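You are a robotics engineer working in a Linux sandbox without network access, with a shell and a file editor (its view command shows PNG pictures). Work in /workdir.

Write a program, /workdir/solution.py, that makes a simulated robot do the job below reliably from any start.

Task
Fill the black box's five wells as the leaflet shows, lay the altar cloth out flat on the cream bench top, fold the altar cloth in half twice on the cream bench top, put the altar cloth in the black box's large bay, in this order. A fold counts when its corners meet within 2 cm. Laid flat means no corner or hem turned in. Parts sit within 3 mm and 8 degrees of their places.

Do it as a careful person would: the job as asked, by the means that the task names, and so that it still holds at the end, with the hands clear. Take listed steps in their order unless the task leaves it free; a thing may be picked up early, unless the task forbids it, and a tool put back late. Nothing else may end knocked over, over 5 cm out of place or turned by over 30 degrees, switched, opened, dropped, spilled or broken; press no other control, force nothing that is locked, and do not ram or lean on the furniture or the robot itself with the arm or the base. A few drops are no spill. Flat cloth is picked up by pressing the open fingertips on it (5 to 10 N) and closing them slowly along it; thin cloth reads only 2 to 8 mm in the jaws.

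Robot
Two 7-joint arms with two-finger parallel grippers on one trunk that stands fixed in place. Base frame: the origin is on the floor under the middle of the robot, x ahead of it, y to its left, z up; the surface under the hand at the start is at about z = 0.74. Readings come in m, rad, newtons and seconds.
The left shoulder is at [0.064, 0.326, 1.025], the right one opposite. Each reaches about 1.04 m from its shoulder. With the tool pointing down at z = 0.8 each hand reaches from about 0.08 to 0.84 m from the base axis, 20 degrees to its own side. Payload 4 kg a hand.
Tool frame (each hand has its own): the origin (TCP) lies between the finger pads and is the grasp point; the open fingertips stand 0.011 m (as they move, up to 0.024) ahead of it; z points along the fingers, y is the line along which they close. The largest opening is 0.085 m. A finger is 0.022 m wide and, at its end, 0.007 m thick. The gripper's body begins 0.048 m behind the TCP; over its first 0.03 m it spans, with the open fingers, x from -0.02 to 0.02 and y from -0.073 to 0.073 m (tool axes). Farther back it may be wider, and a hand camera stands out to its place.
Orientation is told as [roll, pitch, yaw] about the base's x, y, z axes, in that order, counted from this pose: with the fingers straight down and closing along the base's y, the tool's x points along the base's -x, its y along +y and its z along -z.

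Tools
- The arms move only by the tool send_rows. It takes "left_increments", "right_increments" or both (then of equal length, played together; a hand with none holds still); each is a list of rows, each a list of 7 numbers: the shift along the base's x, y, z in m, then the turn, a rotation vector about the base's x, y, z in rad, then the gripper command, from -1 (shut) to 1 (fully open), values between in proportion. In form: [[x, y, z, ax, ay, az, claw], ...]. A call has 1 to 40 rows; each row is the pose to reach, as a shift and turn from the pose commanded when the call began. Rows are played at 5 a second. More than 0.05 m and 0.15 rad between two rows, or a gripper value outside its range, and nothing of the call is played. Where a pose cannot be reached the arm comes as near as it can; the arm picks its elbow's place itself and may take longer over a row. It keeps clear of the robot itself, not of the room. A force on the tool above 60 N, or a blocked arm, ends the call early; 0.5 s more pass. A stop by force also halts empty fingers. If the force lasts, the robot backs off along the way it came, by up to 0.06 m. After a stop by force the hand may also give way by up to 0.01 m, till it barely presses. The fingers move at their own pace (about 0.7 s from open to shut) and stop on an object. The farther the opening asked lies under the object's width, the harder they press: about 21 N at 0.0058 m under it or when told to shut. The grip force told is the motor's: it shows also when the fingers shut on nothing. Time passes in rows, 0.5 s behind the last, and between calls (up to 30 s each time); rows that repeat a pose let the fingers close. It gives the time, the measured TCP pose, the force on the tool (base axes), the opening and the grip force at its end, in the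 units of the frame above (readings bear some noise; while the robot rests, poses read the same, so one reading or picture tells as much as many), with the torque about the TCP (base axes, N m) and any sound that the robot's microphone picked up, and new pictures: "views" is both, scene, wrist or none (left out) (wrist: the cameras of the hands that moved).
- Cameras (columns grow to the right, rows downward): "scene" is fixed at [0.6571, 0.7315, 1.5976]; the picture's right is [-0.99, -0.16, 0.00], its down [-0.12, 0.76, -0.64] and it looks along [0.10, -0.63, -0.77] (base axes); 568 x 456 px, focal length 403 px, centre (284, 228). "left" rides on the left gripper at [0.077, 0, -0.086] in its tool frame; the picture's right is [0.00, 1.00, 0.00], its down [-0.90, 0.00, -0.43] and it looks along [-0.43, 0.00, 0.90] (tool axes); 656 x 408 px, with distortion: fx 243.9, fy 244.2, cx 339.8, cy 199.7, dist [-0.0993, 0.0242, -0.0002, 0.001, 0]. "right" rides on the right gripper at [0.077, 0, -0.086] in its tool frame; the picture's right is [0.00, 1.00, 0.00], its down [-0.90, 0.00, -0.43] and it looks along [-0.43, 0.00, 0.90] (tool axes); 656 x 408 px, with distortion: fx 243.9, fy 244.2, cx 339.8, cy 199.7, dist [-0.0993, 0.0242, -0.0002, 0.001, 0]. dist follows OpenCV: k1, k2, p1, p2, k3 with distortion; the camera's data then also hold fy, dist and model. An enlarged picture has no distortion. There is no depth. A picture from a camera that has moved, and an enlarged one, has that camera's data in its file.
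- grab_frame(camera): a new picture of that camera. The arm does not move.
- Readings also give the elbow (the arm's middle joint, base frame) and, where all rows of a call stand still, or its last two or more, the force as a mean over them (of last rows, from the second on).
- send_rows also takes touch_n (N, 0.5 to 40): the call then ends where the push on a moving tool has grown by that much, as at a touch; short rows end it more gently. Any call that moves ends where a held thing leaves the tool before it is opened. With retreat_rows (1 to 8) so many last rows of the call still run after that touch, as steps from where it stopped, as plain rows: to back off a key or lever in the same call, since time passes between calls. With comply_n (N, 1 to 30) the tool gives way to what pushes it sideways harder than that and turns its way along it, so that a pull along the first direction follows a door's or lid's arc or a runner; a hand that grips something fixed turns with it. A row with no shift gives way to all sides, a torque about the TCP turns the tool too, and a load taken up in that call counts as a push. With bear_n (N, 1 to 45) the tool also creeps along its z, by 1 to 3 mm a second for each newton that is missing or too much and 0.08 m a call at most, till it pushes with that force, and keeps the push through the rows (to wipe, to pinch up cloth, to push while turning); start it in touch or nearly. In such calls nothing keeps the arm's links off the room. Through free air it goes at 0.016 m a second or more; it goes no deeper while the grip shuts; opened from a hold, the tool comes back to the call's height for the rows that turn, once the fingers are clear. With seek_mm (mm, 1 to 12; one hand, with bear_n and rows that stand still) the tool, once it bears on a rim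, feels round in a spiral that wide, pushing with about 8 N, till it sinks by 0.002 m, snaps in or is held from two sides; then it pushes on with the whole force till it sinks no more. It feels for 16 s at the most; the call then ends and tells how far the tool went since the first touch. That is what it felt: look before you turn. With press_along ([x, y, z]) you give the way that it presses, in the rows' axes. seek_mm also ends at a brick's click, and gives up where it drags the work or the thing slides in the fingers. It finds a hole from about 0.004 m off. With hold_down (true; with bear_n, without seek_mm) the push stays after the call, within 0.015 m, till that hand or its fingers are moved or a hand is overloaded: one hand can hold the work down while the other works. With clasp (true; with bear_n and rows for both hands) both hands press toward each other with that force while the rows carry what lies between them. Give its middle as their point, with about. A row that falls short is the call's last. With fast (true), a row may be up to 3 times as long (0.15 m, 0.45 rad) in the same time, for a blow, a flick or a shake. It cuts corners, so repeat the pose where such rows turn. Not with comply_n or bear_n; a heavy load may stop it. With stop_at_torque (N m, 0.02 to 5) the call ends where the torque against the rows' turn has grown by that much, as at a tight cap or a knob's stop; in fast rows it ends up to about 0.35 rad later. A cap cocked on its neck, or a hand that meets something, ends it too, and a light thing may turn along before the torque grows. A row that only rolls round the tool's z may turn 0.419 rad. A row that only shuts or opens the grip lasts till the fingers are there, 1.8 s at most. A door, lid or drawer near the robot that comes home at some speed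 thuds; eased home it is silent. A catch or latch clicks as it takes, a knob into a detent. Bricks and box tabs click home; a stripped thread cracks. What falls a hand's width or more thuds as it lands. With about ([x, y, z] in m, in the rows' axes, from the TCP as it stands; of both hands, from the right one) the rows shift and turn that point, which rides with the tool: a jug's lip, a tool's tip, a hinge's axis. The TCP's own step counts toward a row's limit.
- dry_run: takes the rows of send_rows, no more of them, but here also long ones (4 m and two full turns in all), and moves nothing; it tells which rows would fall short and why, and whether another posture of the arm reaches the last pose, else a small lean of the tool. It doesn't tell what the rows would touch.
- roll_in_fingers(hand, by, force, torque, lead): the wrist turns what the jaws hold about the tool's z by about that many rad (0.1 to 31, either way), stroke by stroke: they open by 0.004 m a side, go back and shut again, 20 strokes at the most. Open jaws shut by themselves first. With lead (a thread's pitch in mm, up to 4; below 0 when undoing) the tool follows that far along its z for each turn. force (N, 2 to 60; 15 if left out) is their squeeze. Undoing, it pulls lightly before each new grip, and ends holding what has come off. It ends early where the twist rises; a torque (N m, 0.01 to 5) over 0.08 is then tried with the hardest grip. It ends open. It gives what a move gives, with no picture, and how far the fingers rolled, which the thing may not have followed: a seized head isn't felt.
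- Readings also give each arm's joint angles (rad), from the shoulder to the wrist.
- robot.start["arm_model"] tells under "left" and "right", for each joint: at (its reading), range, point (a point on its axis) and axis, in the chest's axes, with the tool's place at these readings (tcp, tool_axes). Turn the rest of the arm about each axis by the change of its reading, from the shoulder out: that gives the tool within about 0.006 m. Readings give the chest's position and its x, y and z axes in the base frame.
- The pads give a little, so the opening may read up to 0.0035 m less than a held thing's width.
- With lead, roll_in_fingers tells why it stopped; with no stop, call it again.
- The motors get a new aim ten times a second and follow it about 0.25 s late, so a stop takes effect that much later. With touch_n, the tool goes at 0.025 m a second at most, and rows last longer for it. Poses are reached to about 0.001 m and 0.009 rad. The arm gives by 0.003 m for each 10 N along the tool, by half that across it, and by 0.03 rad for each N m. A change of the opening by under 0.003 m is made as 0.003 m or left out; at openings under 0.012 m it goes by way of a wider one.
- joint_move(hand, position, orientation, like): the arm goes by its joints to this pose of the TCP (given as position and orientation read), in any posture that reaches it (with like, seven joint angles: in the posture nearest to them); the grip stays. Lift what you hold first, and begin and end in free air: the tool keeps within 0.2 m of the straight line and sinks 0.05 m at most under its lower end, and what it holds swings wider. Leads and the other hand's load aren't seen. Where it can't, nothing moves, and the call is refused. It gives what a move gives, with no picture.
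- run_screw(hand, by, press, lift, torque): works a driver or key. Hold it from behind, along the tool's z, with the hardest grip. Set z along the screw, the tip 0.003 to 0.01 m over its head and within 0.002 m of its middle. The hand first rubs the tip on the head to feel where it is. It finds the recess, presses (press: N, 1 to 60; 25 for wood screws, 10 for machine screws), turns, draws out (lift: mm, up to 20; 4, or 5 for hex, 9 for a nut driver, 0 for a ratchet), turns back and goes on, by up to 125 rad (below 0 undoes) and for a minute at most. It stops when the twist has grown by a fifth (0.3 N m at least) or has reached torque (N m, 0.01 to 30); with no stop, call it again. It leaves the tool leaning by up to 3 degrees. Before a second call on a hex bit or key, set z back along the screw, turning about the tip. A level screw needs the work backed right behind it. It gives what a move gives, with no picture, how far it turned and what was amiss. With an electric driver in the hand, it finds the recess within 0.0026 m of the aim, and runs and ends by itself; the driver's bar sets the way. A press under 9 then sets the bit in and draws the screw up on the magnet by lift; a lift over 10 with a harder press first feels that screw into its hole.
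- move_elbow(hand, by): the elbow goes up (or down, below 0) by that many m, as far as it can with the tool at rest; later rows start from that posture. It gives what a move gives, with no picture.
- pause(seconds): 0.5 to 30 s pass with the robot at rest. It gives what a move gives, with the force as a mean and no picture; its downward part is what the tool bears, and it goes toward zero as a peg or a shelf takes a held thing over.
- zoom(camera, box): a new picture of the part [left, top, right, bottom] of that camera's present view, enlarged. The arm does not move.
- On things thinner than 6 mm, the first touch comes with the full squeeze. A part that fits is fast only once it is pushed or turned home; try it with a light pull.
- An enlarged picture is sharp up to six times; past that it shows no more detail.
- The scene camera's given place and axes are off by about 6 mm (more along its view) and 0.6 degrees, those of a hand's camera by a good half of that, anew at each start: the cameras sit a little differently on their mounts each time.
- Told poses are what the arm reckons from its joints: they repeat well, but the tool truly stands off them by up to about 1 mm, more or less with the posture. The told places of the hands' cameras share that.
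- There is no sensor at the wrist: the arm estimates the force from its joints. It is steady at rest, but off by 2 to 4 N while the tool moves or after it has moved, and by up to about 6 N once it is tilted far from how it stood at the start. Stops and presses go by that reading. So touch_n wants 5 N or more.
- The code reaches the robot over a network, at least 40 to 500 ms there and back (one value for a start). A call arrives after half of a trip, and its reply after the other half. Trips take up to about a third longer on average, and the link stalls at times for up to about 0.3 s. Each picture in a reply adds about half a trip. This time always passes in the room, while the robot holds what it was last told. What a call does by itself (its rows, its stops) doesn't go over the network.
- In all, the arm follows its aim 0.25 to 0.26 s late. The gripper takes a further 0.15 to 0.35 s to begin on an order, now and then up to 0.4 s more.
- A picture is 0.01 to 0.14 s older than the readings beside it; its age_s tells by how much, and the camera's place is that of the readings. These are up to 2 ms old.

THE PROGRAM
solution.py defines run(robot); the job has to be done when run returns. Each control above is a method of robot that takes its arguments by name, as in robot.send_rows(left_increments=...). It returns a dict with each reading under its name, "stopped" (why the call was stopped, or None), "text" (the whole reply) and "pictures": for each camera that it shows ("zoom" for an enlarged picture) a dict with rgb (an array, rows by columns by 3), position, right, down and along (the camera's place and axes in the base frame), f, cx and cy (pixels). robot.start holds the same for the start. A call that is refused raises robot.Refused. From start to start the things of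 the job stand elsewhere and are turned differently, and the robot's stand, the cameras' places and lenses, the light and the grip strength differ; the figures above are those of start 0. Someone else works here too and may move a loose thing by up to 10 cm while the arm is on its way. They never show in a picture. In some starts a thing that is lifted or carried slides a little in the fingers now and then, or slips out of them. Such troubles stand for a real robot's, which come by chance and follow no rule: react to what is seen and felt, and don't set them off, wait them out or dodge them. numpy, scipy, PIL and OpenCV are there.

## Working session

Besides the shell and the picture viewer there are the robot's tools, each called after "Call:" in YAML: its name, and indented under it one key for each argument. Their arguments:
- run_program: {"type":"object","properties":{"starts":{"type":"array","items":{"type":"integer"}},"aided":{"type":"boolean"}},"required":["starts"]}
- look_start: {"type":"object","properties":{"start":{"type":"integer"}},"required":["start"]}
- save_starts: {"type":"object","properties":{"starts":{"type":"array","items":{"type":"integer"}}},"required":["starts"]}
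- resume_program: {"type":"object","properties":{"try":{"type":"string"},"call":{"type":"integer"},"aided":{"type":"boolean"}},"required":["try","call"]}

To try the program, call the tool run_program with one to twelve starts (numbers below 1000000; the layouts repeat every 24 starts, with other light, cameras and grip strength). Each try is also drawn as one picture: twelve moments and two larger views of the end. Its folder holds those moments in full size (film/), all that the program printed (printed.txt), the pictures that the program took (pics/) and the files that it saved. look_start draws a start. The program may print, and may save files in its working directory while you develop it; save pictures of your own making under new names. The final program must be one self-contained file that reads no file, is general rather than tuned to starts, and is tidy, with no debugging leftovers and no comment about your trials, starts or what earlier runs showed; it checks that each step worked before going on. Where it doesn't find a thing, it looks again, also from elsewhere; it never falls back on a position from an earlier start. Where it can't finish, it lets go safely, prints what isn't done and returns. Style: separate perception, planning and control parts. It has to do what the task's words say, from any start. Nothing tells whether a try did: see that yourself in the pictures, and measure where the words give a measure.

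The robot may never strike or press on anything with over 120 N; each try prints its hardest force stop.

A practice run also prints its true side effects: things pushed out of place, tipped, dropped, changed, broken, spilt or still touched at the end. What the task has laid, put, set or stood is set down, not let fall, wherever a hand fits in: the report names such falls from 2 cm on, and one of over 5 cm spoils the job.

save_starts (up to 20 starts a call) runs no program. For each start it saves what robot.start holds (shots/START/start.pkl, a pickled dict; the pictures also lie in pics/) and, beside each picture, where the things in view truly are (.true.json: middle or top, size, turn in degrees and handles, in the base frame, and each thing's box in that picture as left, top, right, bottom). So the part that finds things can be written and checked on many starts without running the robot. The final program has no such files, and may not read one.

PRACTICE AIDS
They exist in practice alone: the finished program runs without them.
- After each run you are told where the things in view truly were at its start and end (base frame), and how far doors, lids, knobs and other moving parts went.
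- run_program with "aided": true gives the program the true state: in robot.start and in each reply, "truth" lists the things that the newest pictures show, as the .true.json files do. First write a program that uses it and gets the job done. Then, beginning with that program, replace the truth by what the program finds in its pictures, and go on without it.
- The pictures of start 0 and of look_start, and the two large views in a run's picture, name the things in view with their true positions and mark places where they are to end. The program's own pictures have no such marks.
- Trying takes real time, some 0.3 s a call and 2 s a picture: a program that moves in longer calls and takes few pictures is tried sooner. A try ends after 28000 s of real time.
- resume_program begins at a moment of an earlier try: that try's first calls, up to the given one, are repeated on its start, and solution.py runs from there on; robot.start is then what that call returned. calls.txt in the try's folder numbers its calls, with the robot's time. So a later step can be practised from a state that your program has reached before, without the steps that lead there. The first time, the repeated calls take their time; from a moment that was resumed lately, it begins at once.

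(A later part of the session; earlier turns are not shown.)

```bash
cd /workdir && cat dev/strip.sh && cat dev/b.sh && wc -l src/*.py && cat src/j_run.py src/z_dev.py
```

```text
#!/bin/bash
# builds the final, self-contained program
cd /workdir; cat src/a_head.py src/d_view.py src/e_kit.py src/e2_cloth.py src/b_reach.py src/f_plan_kit.py src/f2_plan_cloth.py src/c_control.py src/g_eyes.py src/h_wells.py src/i_cloth.py src/j_run.py | grep -v '# DEV$' > solution.py
python3 - <<'E'
import re,ast
s=open('solution.py').read()
s=re.sub(r'\n{4,}','\n\n\n',s)
s=re.sub(r'([^\n])\n\n(# ={20,}\n# [A-Z])',r'\1\n\n\n\2',s)
open('solution.py','w').write(s); ast.parse(s)
E
python3 -m pyflakes solution.py 2>/dev/null; grep -n "log(\|show(\|DEBUG\|truth" solution.py; wc solution.py
#!/bin/bash
cd /workdir; cat src/a_head.py src/d_view.py src/e_kit.py $(ls src/e2_*.py 2>/dev/null) src/b_reach.py src/f_plan_kit.py $(ls src/f2_*.py 2>/dev/null) src/c_control.py src/g_eyes.py src/h_wells.py src/i_cloth.py src/j_run.py src/z_dev.py dev/$1.py > solution.py; python3 -c "import ast;ast.parse(open('solution.py').read())"
    88 src/a_head.py
    68 src/b_reach.py
   123 src/c_control.py
   126 src/d_view.py
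   239 src/e2_cloth.py
   359 src/e_kit.py
   568 src/f2_plan_cloth.py
   132 src/f_plan_kit.py
    40 src/g_eyes.py
   300 src/h_wells.py
   370 src/i_cloth.py
    47 src/j_run.py
    37 src/z_dev.py
  2497 total


# ======================================================================================
# The job
# ======================================================================================

def look_for_bench(arms, eyes):
    """The bench's frame, from the first pictures or else from looks ahead."""
    bench = find_bench([eyes.view(hand, eyes.lens[hand]) for hand in HANDS])
    for hand in HANDS:
        arms.reset_posture(hand, *rest_pose(hand))
    for lean, facing in ((PLUMB_LEAN, 0.0), (0.8, 0.5), (0.8, -0.5)):
        if not bench:
            arms.move({hand: [Step(rest_pose(hand)[0], tool(facing, lean))] for hand in HANDS})
            bench = find_bench([eyes.look(hand, rebalance=True) for hand in HANDS])
    if not bench:
        raise Failed("the bench was not found")
    return bench


def withdraw(arms):
    """Set down what the hands still hold, open them and bring them clear."""
    for hand in HANDS:
        if arms.asked[hand] < 0.01 and arms.opening(hand) > HELD_OPENING:
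            arms.go(hand, Step(at_height(arms.place(hand), TOUCH_Z)), touch_n=7)
            arms.go(hand, Step(opening=min(FULL_OPEN, arms.opening(hand) + 0.02), rows=3))
        arms.travel(hand, *rest_pose(hand), OVER_PARTS, FULL_OPEN)


def run(robot):
    arms = Arms(robot)
    _ARMS[0] = arms  # DEV
    eyes, wells, cloth = Eyes(robot, arms), None, None
    try:
        wells = Wells(arms, eyes, look_for_bench(arms, eyes))
        wells.fill()
        cloth = Cloth(arms, eyes, wells)
        cloth.fold_and_stow()
    except (Failed, robot.Refused) as trouble:
        print("Stopped:", trouble)
    if cloth:
        cloth.set_down()
    withdraw(arms)
    undone = [f"seat the {part.name}" for part in PARTS if not wells or part not in wells.seated]
    undone += CLOTH_STEPS[cloth.done if cloth else 0:]
    print("Not done: " + "; ".join(undone) if undone else "The job is done.")
    show(arms, "end"); log("cpu", _time.process_time(), "real", _time.time() - _T0)  # DEV
import time as _time, pickle as _pickle
_T0=_time.time(); _ARMS=[None]; CAP=[1e9]; LOUD=[False]
def log(*a):
    t=_ARMS[0].reading['time_s'] if _ARMS[0] else 0
    if t>CAP[0]: CAP[0]=1e9; raise SystemExit
    line=' '.join(map(str,['[%5.1f]'%t,*[np.round(x,4).tolist() if isinstance(x,(np.ndarray,float)) else x for x in a]])).replace('np.float64','').replace('array','')
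    open('log.txt','a').write(line+'\n')
    if LOUD[0]: print(line,flush=True)
def tr(A,name='altar cloth'):
    return {t['name']:t for t in A.reading.get('truth',[])}.get(name)
def show(A,tag=''):
    t=tr(A)
    if not t: log(tag,'no cloth truth'); return
    c=np.array(t['own_corners']); g=[(i,j,np.linalg.norm(c[i]-c[j])) for i in range(4) for j in range(i+1,4)]
    log(tag,'open',t['lies_open'],'top',t['top_z'],' '.join('(%.0f %.0f %.0f)'%tuple(1000*(p-[0,0,0.74])) for p in c),' '.join('%.0f'%(1000*d) for i,j,d in g)); return c
def tell(A,part,pose=None,facing=0):
    t=tr(A,part.name)
    if not t: return ''
    if pose is None: return 'TRUE %s tilt %s yaw %s z %s'%(t['centre'],t.get('tilt'),t['yaw'],t['foot_top_z'])
    return 'TRUE d %s dz %.4f tilt %s'%(Frame(pose.foot,facing).local(np.array(t['centre'])).round(4).tolist(),t['foot_top_z'][0]-pose.foot[2],t.get('tilt'))
def boot(robot):
    r=robot.pause(seconds=0.5); g=lambda h:1.0 if r[h+'_opening']>0.08 else -1.0 if r[h+'_opening']<0.01 else r[h+'_opening']/0.0425-1
    robot.start=robot.send_rows(left_increments=[[0,0,0,0,0,0,g('left')]],right_increments=[[0,0,0,0,0,0,g('right')]],views='wrist')
    A=Arms(robot); _ARMS[0]=A; E=Eyes(robot,A); t=tr(A,'cream bench top'); yaw=wrap(np.radians(t['yaw']),PI)
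    top=np.array(t.get('top',t.get('centre'))); return A,E,Frame(heading(yaw)*(top@heading(yaw)-0.36),yaw)
DEBUG=False; STOP=0
def boot2(robot,lead=None):
    A,E,bench=boot(robot); W=Wells(A,E,bench); W.seated=set(PARTS); W.prepare()
    return A,E,W,Cloth(A,E,W)
MOUNTS={(0.777,-0.287):[0.0004, -0.0026, -0.0021, -0.0004, -0.0055, -0.0064],(0.701,-0.386):[-0.002, -0.005, -0.0021, -0.0074, 0.0006, 0.0051],(0.75,-0.252):[0.0022, 0.0006, 0.0022, 0.0016, -0.0012, -0.0021],(0.387,-0.71):[0.0012, 0.0003, 0.0062, 0.0046, -0.0007, 0.0026],(0.712,-0.288):[0.0014, -0.001, 0.0042, -0.0014, 0.0027, 0.0001],(0.767,-0.223):[0.0012, -0.007, -0.0011, 0.0017, -0.0012, -0.0046],(0.77,-0.38):[0.0026, -0.0038, -0.0004, 0.002, -0.0033, -0.0024],(0.735,-0.328):[0.0013, -0.0021, 0.0021, -0.0013, 0.0015, -0.0004],(0.76,-0.366):[-0.0001, -0.0035, -0.0022, -0.0052, 0.0018, 0.0039],(0.75,-0.336):[-0.001, 0.0022, 0.001, 0.0015, 0.0031, 0.002]}
def boot3(robot):
    A,E,bench=boot(robot); W=Wells(A,E,bench); W.seated=set(PARTS)
    T={t['name']:t for t in robot.grab_frame(camera='scene')['truth']}; bx=T['altar kit box']; by=np.radians(bx['yaw'])
    W.box=Frame(at_height(np.array(bx['centre'])-0.026*heading(by),0.745),by)
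    E.mount['right']=np.array(MOUNTS[min(MOUNTS,key=lambda k:span(k,bx['centre']))])
    C=Cloth(A,E,W); C.place=np.array(T['altar cloth']['centre']); return A,E,W,C
FORCE=[]
```

```bash
cd /workdir && cat src/i_cloth.py
```

```text
# ======================================================================================
# Control: the cloth
# ======================================================================================

PINCH_OPEN, HELD_OPENING = 0.042, 0.0008
DOWNWARD = [0, 0, -1]
CLOTH_STEPS = ("lay the cloth flat", "fold it once", "fold it again", "put it in the bay")


def steps_of(route):
    return {hand: [Step(*poses[hand]) for poses in route] for hand in route[0]}


class Cloth:
    """Lays the cloth flat, folds it twice and puts it in the bay."""

    def __init__(self, arms, eyes, wells):
        self.arms, self.eyes, self.wells = arms, eyes, wells
        self.bench, self.place, self.outline = wells.bench, None, None
        self.berth, self.slack, self.lifted, self.done = ARMS_BERTH, 0.0, False, 0

    def plan(self, step, *args):
        """What a planning step of Layout gives with the usual leans, or else with any."""
        plans = (step(Layout(self.bench, self.wells.box, self.wells.hand, usual, self.berth, self.slack), *args)
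                 for usual in (True, False))
        return next(filter(None, plans), None)

    # ---- looking

    def bring(self, poses, height, opening=FULL_OPEN, then=None):
        """Bring these open hands to their poses by way of this height, and any other hand out of their way,
        in postures from which the paths `then` can follow. If two hands do not get there, later plans give them more room."""
        arms = self.arms

        def paths(goals):
            return {hand: [Step(at_height(arms.place(hand), max(arms.place(hand)[2], height))),
                           Step(*goals.get(hand, rest_pose(hand)), opening)] for hand in HANDS}

        def arrive():
            return arms.move(paths(poses)) and (not then or arms.could(then))

        rows = arms.poses(paths(poses))
        direct = all(hands_apart({"left": left[:2], "right": right[:2]}) for left, right in zip(*rows.values()))
        if direct and arrive():
            return True
        log("by way of rest", direct)  # DEV
        if not arms.move(paths({})) or direct or then:
            for hand in HANDS:
                arms.reset_posture(hand, *rest_pose(hand))
        if arrive():
            return True
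        self.berth += 0.015 * (len(poses) > 1)
        log("BERTH", self.berth)  # DEV
        return False

    def look_down(self, target, distance, z):
        """The outline as a hand sees it from above, if possible the hand whose camera is calibrated."""
        hands = sorted(HANDS, key=lambda hand: hand != self.wells.hand)
        for leans, hand in itertools.product(((PLUMB_LEAN, 0.6), (0.75, 0.9, 1.05)), hands):
            pose = viewpoint(hand, target, distance, (self.bench.yaw, bearing(target - SHOULDER[hand])), leans, 0.25)
            if pose:
                self.bring({hand: pose}, OVER_PARTS)
                outline = find_cloth(self.eyes.look(hand, rebalance=True), z)
                if outline and self.bench.local(outline.middle)[0] < 0.38:
                    return find_cloth(self.eyes.close_up(hand, outline.points, 0.025), z)
                break
        return None

    def survey(self, distance=0.48, z=BENCH_Z + 0.002):
        """The cloth's outline, seen whole from above."""
        others = [self.bench.point(0.18, left, BENCH_Z) for left in (0.32, 0.0, 0.55, -0.3)]
        for target in others if self.place is None else [self.place, *others]:
            for _ in range(3):
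                outline = self.look_down(at_height(target, BENCH_Z), distance, z)
                if not outline:
                    break
                self.outline, self.place = outline, outline.middle
                show(self.arms, "survey")  # DEV
                if span(target, self.place) < (0.1 if outline.sure.mean() > 0.93 else 0.03):
                    return outline
                target = self.place
        raise Failed("the cloth was not found")

    def survey_patch(self, model):
        self.place = model.mean(0)
        return self.survey(0.14 + sides_of(model).mean(), model[0, 2])

    # ---- handling

    def hover(self, pinches):
        return self.bring({hand: pinch.pose(OVER_CLOTH) for hand, pinch in pinches.items()}, OVER_CLOTH)

    def holds(self, hands):
        return all(self.arms.asked[hand] < 0.01 and HELD_OPENING < self.arms.opening(hand) < 0.02 for hand in hands)

    def press(self, poses, opening):
        """Set the open fingertips on the cloth."""
        arms = self.arms
        if not arms.move({hand: [Step(at_height(at, 0.812), axes, opening), Step(at_height(at, 0.776))]
                          for hand, (at, axes) in poses.items()}):
            return False
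        arms.move({hand: [Step(at_height(at, 0.755 - 1.6 * opening ** 2))] for hand, (at, _) in poses.items()}, touch_n=6)
        return True

    def ease(self, hands, rise):
        self.arms.move({hand: [Step(self.arms.place(hand) + rise * UP, rows=2), Step()] for hand in hands})
        log("eased", [self.arms.opening(h) for h in hands])  # DEV
        return self.holds(hands)

    def pinch(self, pinches, force=9, rise=0.01):
        """Gather a ridge of cloth in each of these hands. True if all of them hold one."""
        if not self.press({hand: pinch.pose() for hand, pinch in pinches.items()}, PINCH_OPEN):
            return False
        self.arms.move({hand: [Step(rows=4), Step(opening=0.0, rows=4), Step()] for hand in pinches},
                       bear_n=force, press_along=DOWNWARD)
        return self.ease(pinches, rise)

    def follow(self, route, speed=0.03):
        """Play a route of poses. True if the cloth is still held at its end."""
        return self.arms.move(steps_of(route), speed=speed) and self.holds(route[0])

    def release(self, hands, opening=0.032):
        arms = self.arms
        arms.move({hand: [Step(opening=opening), Step(rows=2), Step(arms.place(hand) - 0.07 * arms.axes(hand)[:, 2])]
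                   for hand in hands})
        show(arms, "released")  # DEV

    def lay(self, hold, goal, route, sweep):
        """Lift the held cloth, lay it down along the route and let go. True if it was held to the end."""
        count, self.lifted = len(sweep.waypoints) - 1, True
        if not self.follow(route[:-count], 0.04):
            return False
        show(self.arms, "hang"); DEBUG and [self.eyes.look(h) for h in route[0]]  # DEV
        if not self.follow(route[-count:]):
            return False
        show(self.arms, "laid"); DEBUG and [self.eyes.look(h) for h in route[0]]  # DEV
        self.place = footprint(goal, sweep).mean(0)
        self.release(hold.pinches)
        return True

    def set_down(self):
        """Bring whatever the hands still hold down to the bench, and open them."""
        arms = self.arms
        holding = [hand for hand in HANDS if self.holds([hand])]
        empty = [hand for hand in HANDS if arms.asked[hand] < 0.06 and hand not in holding and arms.place(hand)[2] < 0.83]
        if empty:
            self.release(empty, PINCH_OPEN)
        if holding and min(arms.place(hand)[2] for hand in holding) > 0.8:
            for hand in set(HANDS) - set(holding):
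                arms.go(hand, Step(*rest_pose(hand), FULL_OPEN))
            middle = np.mean([arms.place(hand) for hand in holding], 0)
            self.place = self.plan(Layout.landing, middle)[0]
            for z, options in ((middle[2] - 0.3 * (middle[2] - 0.8), {}), (0.8, {}), (0.775, {"touch_n": 8})):
                shift = at_height(self.place, z) - np.mean([arms.place(hand) for hand in holding], 0)
                arms.move({hand: [Step(arms.place(hand) + shift)] for hand in holding}, speed=0.03, **options)
        if holding:
            self.release(holding, PINCH_OPEN)

    # ---- laying flat

    def spread(self, stretch, corners, pinches):
        """Take two corners, draw the cloth taut between them, let it hang and lay it out."""
        arms = self.arms
        log("spread", stretch.span, {h: (p.point[:2].round(3).tolist(), round(p.facing, 2), round(p.lean, 2)) for h, p in pinches.items()})  # DEV
        if not (self.hover(pinches) and self.pinch(pinches)):
            return
        widths = min(span(*(pinch.point for pinch in pinches.values())), stretch.span - 0.045), stretch.span
        holds = (stretch.hold(pinches, corners, width) for width in widths)
        slack, taut = (hold.poses(hold.line, 0.86, 0.0, 0.6, 0) for hold in holds)
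        if not (slack and taut and self.follow([slack])):
            return
        arms.move({hand: [Step(*pose)] for hand, pose in taut.items()}, touch_n=7)
        width = stretch.span - sum(span(arms.place(hand), pose[0]) for hand, pose in taut.items())
        log("stretched", width, [arms.force(h) for h in HANDS], [arms.opening(h) for h in HANDS]); show(arms)  # DEV
        hold = stretch.hold(pinches, corners, width)
        plan = self.holds(HANDS) and self.plan(Layout.lay, hold, stretch.sweep)
        if plan:
            self.lay(hold, *plan, stretch.sweep)

    def hang_out(self, pair, corners):
        """Let the cloth hang so that its folds fall out: from the planned pair of corners, or else from one of these.
        From one it comes to lie long, from its two ends as a triangle, and from two neighbouring corners open."""
        single = not pair and self.plan(Layout.by_corner, corners)
        if pair:
            self.spread(*pair)
        elif not single:
            raise Failed("the cloth lies out of reach")
        elif self.hover(single[0].pinches) and self.pinch(single[0].pinches):
            self.lay(*single, HANG)
        self.set_down()

    def wipe(self, wipes, opening=WIPE_OPEN):
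        """Slide the cloth over the bench under the fingertips."""
        arms, starts = self.arms, {hand: poses[0] for hand, poses in wipes.items()}
        log("wipe", {h: (p[0][0][:2].round(3).tolist(), p[-1][0][:2].round(3).tolist()) for h, p in wipes.items()})  # DEV
        above = {hand: (at_height(at, OVER_CLOTH), axes) for hand, (at, axes) in starts.items()}
        strokes = {hand: [Step(*pose) for pose in poses] + [Step(at_height(poses[-1][0], OVER_CLOTH))] for hand, poses in wipes.items()}
        if self.bring(above, OVER_CLOTH, opening, strokes) and self.press(starts, opening):
            arms.move({hand: [Step(rows=3), *(Step(at_height(at, arms.place(hand)[2]), axes) for at, axes in poses[1:]), Step()]
                       for hand, poses in wipes.items()}, speed=0.02, spin=0.12, bear_n=7, press_along=DOWNWARD)
            show(arms, "wiped")  # DEV
            self.place = self.place + np.mean([poses[-1][0] - poses[0][0] for poses in wipes.values()], 0) / 2

    def lay_flat(self):
        """Returns the cloth's corners once it lies flat where it can be folded."""
        widest, stalls = 0.0, 0
        for attempt in range(24):
            outline = self.survey()
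            log("flat?", lies_flat(outline), "%.2f" % (outline.area / CLOTH_SIDE ** 2), "dep %.3f" % outline.departures(outline.quad()).max(), " ".join("(%.0f %.0f m%.1f)" % (*1000 * c.point[:2], c.merit) for c in outline.corners()))  # DEV
            quad = outline.quad()
            if lies_flat(outline) and self.bench.local(quad)[:, 0].min() > 0.004 and self.plan(Layout.slide_flat, quad, TIGHT):
                return quad
            share = outline.share
            widest, stalls = max(widest, share), 0 if share > widest + 0.02 else stalls + 1
            wipes = (stalls < (3 if share > 0.75 else 2) and (share > MOSTLY_OPEN or not self.lifted)
                     and self.plan(Layout.square_up if share > 0.52 else Layout.draw_out, outline))
            if wipes:
                self.wipe(wipes)
            else:
                pair = self.plan(Layout.by_edge, outline, attempt) or self.plan(Layout.by_diagonal, outline)
                self.hang_out(pair, handholds(outline, attempt))
                widest = 0.0
        raise Failed("the cloth would not lie flat")

    # ---- folding and stowing

    def locate(self, model):
        """The corners of the cloth, which may overhang. If it has lost the model's shape, it is drawn straight; or None."""
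        for tries_left in (2, 1, 0):
            outline = self.survey_patch(model)
            quad = fit_patch(outline, model, self.bench)
            wipes = quad is None and tries_left and self.plan(Layout.straighten, outline)
            if not wipes:
                return quad
            self.wipe(wipes)

    def take_flap(self, carry):
        """Shut the jaws on the faces of the overhanging flap. True if they hold it."""
        arms, (before, low, under, raised, shut) = self.arms, carry.grip
        above = {hand: (at_height(at, OVER_CLOTH), axes) for hand, (at, axes) in before.items()}
        if not self.bring(above, OVER_CLOTH, EDGE_OPEN):
            return False
        if arms.move({hand: [Step(*before[hand]), Step(*low[hand]), Step(*under[hand], rows=2), Step(*raised[hand], rows=3), Step()]
                      for hand in above}):
            DEBUG and [self.eyes.look(hand) for hand in above]  # DEV
            arms.move({hand: [Step(*shut[hand], 0.0, rows=6), Step(rows=2)] for hand in above})
        log("flap", [(hand, arms.opening(hand), arms.force(hand)) for hand in above]); show(arms)  # DEV
        if self.holds(above):
            return True
        arms.move({hand: [Step(opening=EDGE_OPEN, rows=3), Step(*before[hand]), Step(*above[hand])] for hand in above})
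        return False

    def carry_flap(self, quad, slide_step, carry_step, aim=None):
        """Slide the cloth until a flap overhangs, and carry it by that as the planning step says and `aim` amends.
        Returns the patch where it should then lie, or None."""
        for _ in range(6):
            carry = self.plan(carry_step, quad, TIGHT)
            log("carry", carry_step.__name__, carry and list(carry.grip[0]), self.bench.local(quad))  # DEV
            if carry and self.take_flap(carry):
                return self.finish(carry, quad, aim)
            if not carry:
                slide = self.plan(slide_step, quad, TIGHT)
                if not slide:
                    return None
                self.wipe(slide.strokes, slide.opening)
                quad = slide.patch
            quad = self.locate(quad)
            if quad is None:
                return None
        return None

    def aim_at_hem(self, carry, _):
        """The carry amended to where the lower layer has come to lie, as far as the arms reach."""
        seen = fit_lower_layer(self.eyes.look(self.wells.hand), carry.patch)
        log("lower layer", seen is not None and (seen - carry.patch)[[3, 2], :2])  # DEV
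        amended = (carry.onto(carry.patch + share * (seen - carry.patch)) for share in (1.0, 0.6, 0.3) if seen is not None)
        return next((new for new in amended if self.arms.could(steps_of(new.lay + new.leave))), carry)

    def aim_at_box(self, carry, quad):
        """The carry amended to where the box stands now."""
        new = self.wells.note_box(self.eyes.look(self.wells.hand)) and self.plan(Layout.stow, quad, 0.0)
        log("box seen", self.wells.box, bool(new))  # DEV
        return replace(new, lay=new.lift[-1:] + new.lay) if new else carry

    def finish(self, carry, quad, aim):
        """Lift the held flap, lay it down and let go. Returns the patch where the cloth should then lie, or None."""
        arms, held = self.arms, self.follow(carry.lift, 0.028)
        show(arms, "lifted %s" % held); log([arms.force(h) for h in carry.grip[0]]); DEBUG and [self.eyes.look(hand) for hand in carry.grip[0]]  # DEV
        if held and aim:
            carry = aim(carry, quad)
        held = held and self.follow(carry.lay, 0.02)
        show(arms, "laid %s" % held); log([arms.force(h) for h in carry.grip[0]]); DEBUG and [self.eyes.look(hand) for hand in carry.grip[0]]  # DEV
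        if held:
            self.place, (first, last), away = carry.patch.mean(0), carry.leave, 0.09 * UP - 0.04 * heading(self.bench.yaw)
            arms.move({hand: [Step(), Step(opening=0.014), Step(rows=3), Step(*first[hand], carry.opening, rows=8), Step(),
                              Step(*last[hand], rows=3), Step(last[hand][0] + away)] for hand in first})
        self.set_down()
        for hand in carry.grip[0]:
            arms.reset_posture(hand, *rest_pose(hand))
        show(arms, "left")  # DEV
        return carry.patch if held else None

    def find_edge_again(self):
        """Measure the bench's edge with the calibrated camera."""
        hand = self.wells.hand
        for left in (0.0, -0.15, -0.3):
            pose = viewpoint(hand, self.bench.point(0.05, left, BENCH_Z), 0.3, (self.bench.yaw,))
            if pose and self.bring({hand: pose}, OVER_PARTS):
                bench = find_bench([self.eyes.look(hand)])
                log("edge", self.bench, bench)  # DEV
                if bench and span(bench.origin, self.bench.origin) < 0.03:
                    self.bench = bench
                    return

    def fold(self, quad, slide_step, fold_step, open_corners, aim=None):
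        """Returns the folded cloth's corners if it lies neatly and the upper layer does not reach beyond the lower.
        Otherwise the fold is taken up again by a corner of the upper layer, and None is returned."""
        patch = self.carry_flap(quad, slide_step, fold_step, aim)
        if patch is None:
            return None
        outline = self.survey_patch(patch)
        quad = in_order_of(patch, outline.quad())
        log("beyond", beyond(patch, quad[open_corners]))  # DEV
        if FORCE and FORCE[0] == self.done: FORCE.pop(); patch = patch + 0.05  # DEV
        if lies_neatly(outline, quad, patch, open_corners, 0.014) and beyond(patch, quad[open_corners]).max() < 0.024:
            return quad
        self.hang_out(None, [corner_of(quad, k) for k in open_corners] + handholds(outline, 0))
        return None

    def first_fold(self, flat):
        return self.fold(flat, Layout.slide_flat, Layout.first_fold, [2, 3], self.aim_at_hem)

    def second_fold(self, half):
        return self.fold(half, Layout.slide_half, Layout.second_fold, [0])

    def stow(self, quarter):
        """Returns the quarter's corners if it lies neatly in the bay, or None."""
        self.wells.find_box_again()
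        patch = self.carry_flap(quarter, Layout.slide_quarter, Layout.stow, self.aim_at_box)
        if patch is None:
            return None
        outline = self.survey_patch(patch)
        quad = in_order_of(patch, outline.quad())
        inside = np.abs(self.wells.box.local(quad)).max() < BAY_HALF + 0.003
        return quad if inside and lies_neatly(outline, quad, patch, [0], 0.026) else None

    def fold_and_stow(self):
        """Go through the steps, and begin anew whenever one has not come out well."""
        self.arms.reset_posture(self.wells.hand, *rest_pose(self.wells.hand))
        self.find_edge_again()
        for self.slack in SLACKS:
            if self.plan(lambda layout: len(list(layout.squares())) > 1):
                break
        log("slack", self.slack)  # DEV
        for _ in range(4):
            self.done = 0
            quad = self.lay_flat()
            for step in (self.first_fold, self.second_fold, self.stow):
                self.done += 1
                DEBUG and STOP == self.done - 1 and 1 / 0  # DEV
                quad = step(quad)
                if quad is None:
                    break
            else:
                self.done += 1
                return self.wells.check(self.eyes.look(self.wells.hand))
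            log("AGAIN after", self.done)  # DEV
        raise Failed("the cloth would not stay neatly folded")
```

```bash
cd /workdir && cat src/a_head.py src/c_control.py src/g_eyes.py
```

```text
"""Altar kit: fill the five wells, lay the cloth flat, fold it twice and put it in the bay."""
import functools
import itertools
from dataclasses import dataclass, replace

import cv2
import numpy as np
from scipy.optimize import least_squares
from scipy.spatial.transform import Rotation

PI = np.pi
UP = np.array([0.0, 0.0, 1.0])
HANDS = ("left", "right")
BENCH_Z = 0.74
FULL_OPEN = 0.085


class Failed(Exception):
    """A step cannot be finished."""


# ======================================================================================
# Geometry
# ======================================================================================

def turn(vector):
    return cv2.Rodrigues(np.array(vector, float))[0]


def heading(angle):
    return np.array([np.cos(angle), np.sin(angle), 0.0])


def bearing(vector):
    return float(np.arctan2(vector[1], vector[0]))


def wrap(angle, period=2 * PI):
    return (angle + period / 2) % period - period / 2


def unit(vector):
    return np.asarray(vector, float) / np.linalg.norm(vector)


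def at_height(point, z):
    return np.array([point[0], point[1], z])


def span(a, b):
    """Horizontal distance."""
    return float(np.hypot(a[0] - b[0], a[1] - b[1]))


@dataclass
class Frame:
    """A level frame: a point, and the bearing of its first axis."""
    origin: np.ndarray
    yaw: float

    def point(self, ahead, left, z):
        return at_height(self.origin + ahead * heading(self.yaw) + left * heading(self.yaw + PI / 2), z)

    def local(self, points):
        """(ahead, left) of these points."""
        return (np.asarray(points) - self.origin) @ np.column_stack([heading(self.yaw), heading(self.yaw + PI / 2)])

    def grid(self, aheads, lefts, z):
        return (at_height(self.origin, z) + np.asarray(aheads)[:, None, None] * heading(self.yaw)
                + np.asarray(lefts)[None, :, None] * heading(self.yaw + PI / 2))


TOOL_DOWN = np.diag([-1.0, 1.0, -1.0])


def tool(facing, lean=0.0, side=0.0):
    """Tool axes with the camera on the side `facing`. The fingers swing from straight down
    toward that side by `lean`, and then about the level facing axis toward its left by `side`."""
    return turn(UP * facing) @ turn([side, 0, 0]) @ turn([0, -lean, 0]) @ turn(UP * PI) @ TOOL_DOWN


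def swing_and_facing(axes):
    """Split tool axes into the least swing from straight down and the facing before it."""
    normal = np.array([axes[1, 2], -axes[0, 2], 0.0])
    size = np.linalg.norm(normal)
    swing = normal / size * np.arctan2(size, -axes[2, 2]) if size > 1e-9 else np.zeros(3)
    return swing, bearing(turn(-swing) @ axes[:, 0])



# ======================================================================================
# Control: the arms
# ======================================================================================


@dataclass
class Step:
    """A waypoint of one hand. What is None stays as it is."""
    at: object = None
    axes: object = None
    opening: object = None
    rows: int = 1


class Arms:
    """Moves the hands through absolute poses and keeps the latest readings."""

    def __init__(self, robot):
        self.robot = robot
        self.reading = robot.start
        self.asked = {hand: FULL_OPEN if self.opening(hand) > 0.08 else 0.0 if self.opening(hand) < 0.01
                      else self.opening(hand) for hand in HANDS}

    def place(self, hand):
        return np.array(self.reading[hand + "_position"], float)

    def axes(self, hand):
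        return Rotation.from_euler("xyz", self.reading[hand + "_orientation"]).as_matrix() @ TOOL_DOWN

    def opening(self, hand):
        return self.reading[hand + "_opening"]

    def force(self, hand):
        return np.array(self.reading[hand + "_contact_force"], float)

    def poses(self, paths, speed=0.048, spin=0.14):
        """One pose for each row and hand. The hands pass their waypoints together, and each
        wrist turns the way that stays clear of its last joint's end."""
        now, poses = {}, {hand: [] for hand in paths}
        for hand in paths:
            swing, facing = swing_and_facing(self.axes(hand))
            now[hand] = np.r_[self.place(hand), swing, free_facing(hand, self.place(hand), self.axes(hand), facing),
                              self.asked[hand]]
        for steps in itertools.zip_longest(*paths.values(), fillvalue=Step()):
            goal, count = {}, 1
            for hand, step in zip(paths, steps):
                new = now[hand].copy()
                if step.at is not None:
                    new[:3] = step.at
                if step.axes is not None:
                    new[3:6], facing = swing_and_facing(step.axes)
                    new[6] = free_facing(hand, new[:3], step.axes, facing)
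                if step.opening is not None:
                    new[7] = step.opening
                change = new - now[hand]
                angle = np.linalg.norm(change[3:6] + UP * change[6]) * (1 + 0.4 * np.linalg.norm(new[3:6]))
                count = max(count, step.rows, int(np.ceil(np.linalg.norm(change[:3]) / speed - 1e-6)),
                            int(np.ceil(angle / spin - 1e-6)))
                goal[hand] = new
            for hand in paths:
                for state in np.linspace(now[hand], goal[hand], count + 1)[1:]:
                    poses[hand].append((state[:3], turn(state[3:6]) @ tool(state[6]), state[7]))
            now = goal
        return poses

    @staticmethod
    def _rows(poses, place, axes):
        return [[*map(float, at - place), *map(float, Rotation.from_matrix(to @ axes.T).as_rotvec()),
                 float(np.clip(2 * opening / FULL_OPEN - 1, -1, 1))] for at, to, opening in poses]

    def move(self, paths, speed=0.048, spin=0.14, **options):
        """Play the waypoints {hand: [Step]}. True if nothing stopped the call or fell short."""
        poses = self.poses(paths, speed, spin)
        base = {hand: (self.place(hand), self.axes(hand)) for hand in paths}
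        total = len(next(iter(poses.values())))
        for first in range(0, total, 40):
            part = {hand: poses[hand][first:first + 40] for hand in paths}
            rows = {hand + "_increments": self._rows(part[hand], *base[hand]) for hand in paths}
            self.reading = self.robot.send_rows(**rows, **options)
            if self.reading["stopped"] or "out of reach" in self.reading["text"]:
                "changed by as much" in (self.reading["stopped"] or "") or log("stop", self.reading["stopped"], [l for l in self.reading["text"].split("\n") if "reach" in l])  # DEV
                return False
            for hand in paths:
                base[hand], self.asked[hand] = part[hand][-1][:2], part[hand][-1][2]
        return True

    def could(self, paths):
        """Whether the robot reckons that it could play these waypoints, with its arms clear of each other."""
        poses = self.poses(paths)
        rows = {hand + "_increments": self._rows(poses[hand][:40], self.place(hand), self.axes(hand)) for hand in paths}
        return "fall short" not in self.robot.dry_run(**rows)["text"]

    def go(self, hand, *steps, **options):
        return self.move({hand: list(steps)}, **options)

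    def travel(self, hand, at, axes, height, opening=None):
        """Go to the pose by way of this height, or higher where either end lies higher."""
        here, steps = self.place(hand), []
        if here[2] < height - 0.005:
            steps.append(Step(at_height(here, height)))
        steps.append(Step(at_height(at, max(at[2], height)), axes, opening))
        if at[2] < height:
            steps.append(Step(at))
        return self.go(hand, *steps)

    def settle(self, hand, at, axes):
        """Take out what is left between the measured pose and the wanted one."""
        for _ in range(2):
            slant = np.linalg.norm(Rotation.from_matrix(axes @ self.axes(hand).T).as_rotvec())
            if np.linalg.norm(self.place(hand) - at) > 0.0004 or slant > 0.006:
                self.go(hand, Step(at, axes))

    def reset_posture(self, hand, at, axes):
        """Go by the joints into the elbow-up posture with the wrist mid-range."""
        angles = Rotation.from_matrix(axes @ TOOL_DOWN).as_euler("xyz")
        self.reading = self.robot.joint_move(hand=hand, position=list(map(float, at)),
                                             orientation=list(map(float, angles)), like=easy_posture(hand, at))

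    def wait(self, seconds):
        self.reading = self.robot.pause(seconds=seconds)


class Eyes:
    """Takes pictures with the hands' cameras and keeps what is known about these."""

    def __init__(self, robot, arms):
        self.robot, self.arms = robot, arms
        self.mount = {hand: np.zeros(6) for hand in HANDS}
        self.lens = {hand: robot.start["pictures"][hand] for hand in HANDS}
        self.white = {hand: bench_colour(self.lens[hand]["rgb"]) for hand in HANDS}
        self.seat = {}
        for hand in HANDS:
            view, axes = View(self.lens[hand]), arms.axes(hand)
            self.seat[hand] = axes.T @ (view.origin - arms.place(hand)), axes.T @ view.axes

    def view(self, hand, picture):
        return View(picture, self.mount[hand], self.white[hand])

    def expected(self, hand):
        """The camera as it stands now, without a new picture."""
        shift, axes = (self.arms.axes(hand) @ part for part in self.seat[hand])
        return self.view(hand, {**self.lens[hand], "position": self.arms.place(hand) + shift,
                                "right": axes[:, 0], "down": axes[:, 1], "along": axes[:, 2]})

    def look(self, hand, rebalance=False):
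        """A new picture. With `rebalance` the bench top in it sets the camera's white."""
        picture = self.robot.grab_frame(camera=hand)["pictures"][hand]
        if rebalance:
            self.white[hand] = bench_colour(picture["rgb"])
        return self.view(hand, picture)

    def close_up(self, hand, points, margin):
        """An enlarged picture that holds these points with a margin in metres round them."""
        camera = self.expected(hand)
        points = np.reshape(points, (-1, 3))
        pixels, margin = camera.project(points), margin / camera.pixel_size(points.mean(0))
        low, high = pixels.min(0) - margin, pixels.max(0) + margin
        half = min(max(np.max((high - low) / camera.size), 1 / 6), 1) * camera.size / 2
        middle = np.clip((low + high) / 2, half, camera.size - half)
        box = [int(v) for v in (*(middle - half), *(middle + half))]
        return self.view(hand, self.robot.zoom(camera=hand, box=box)["pictures"]["zoom"])
```

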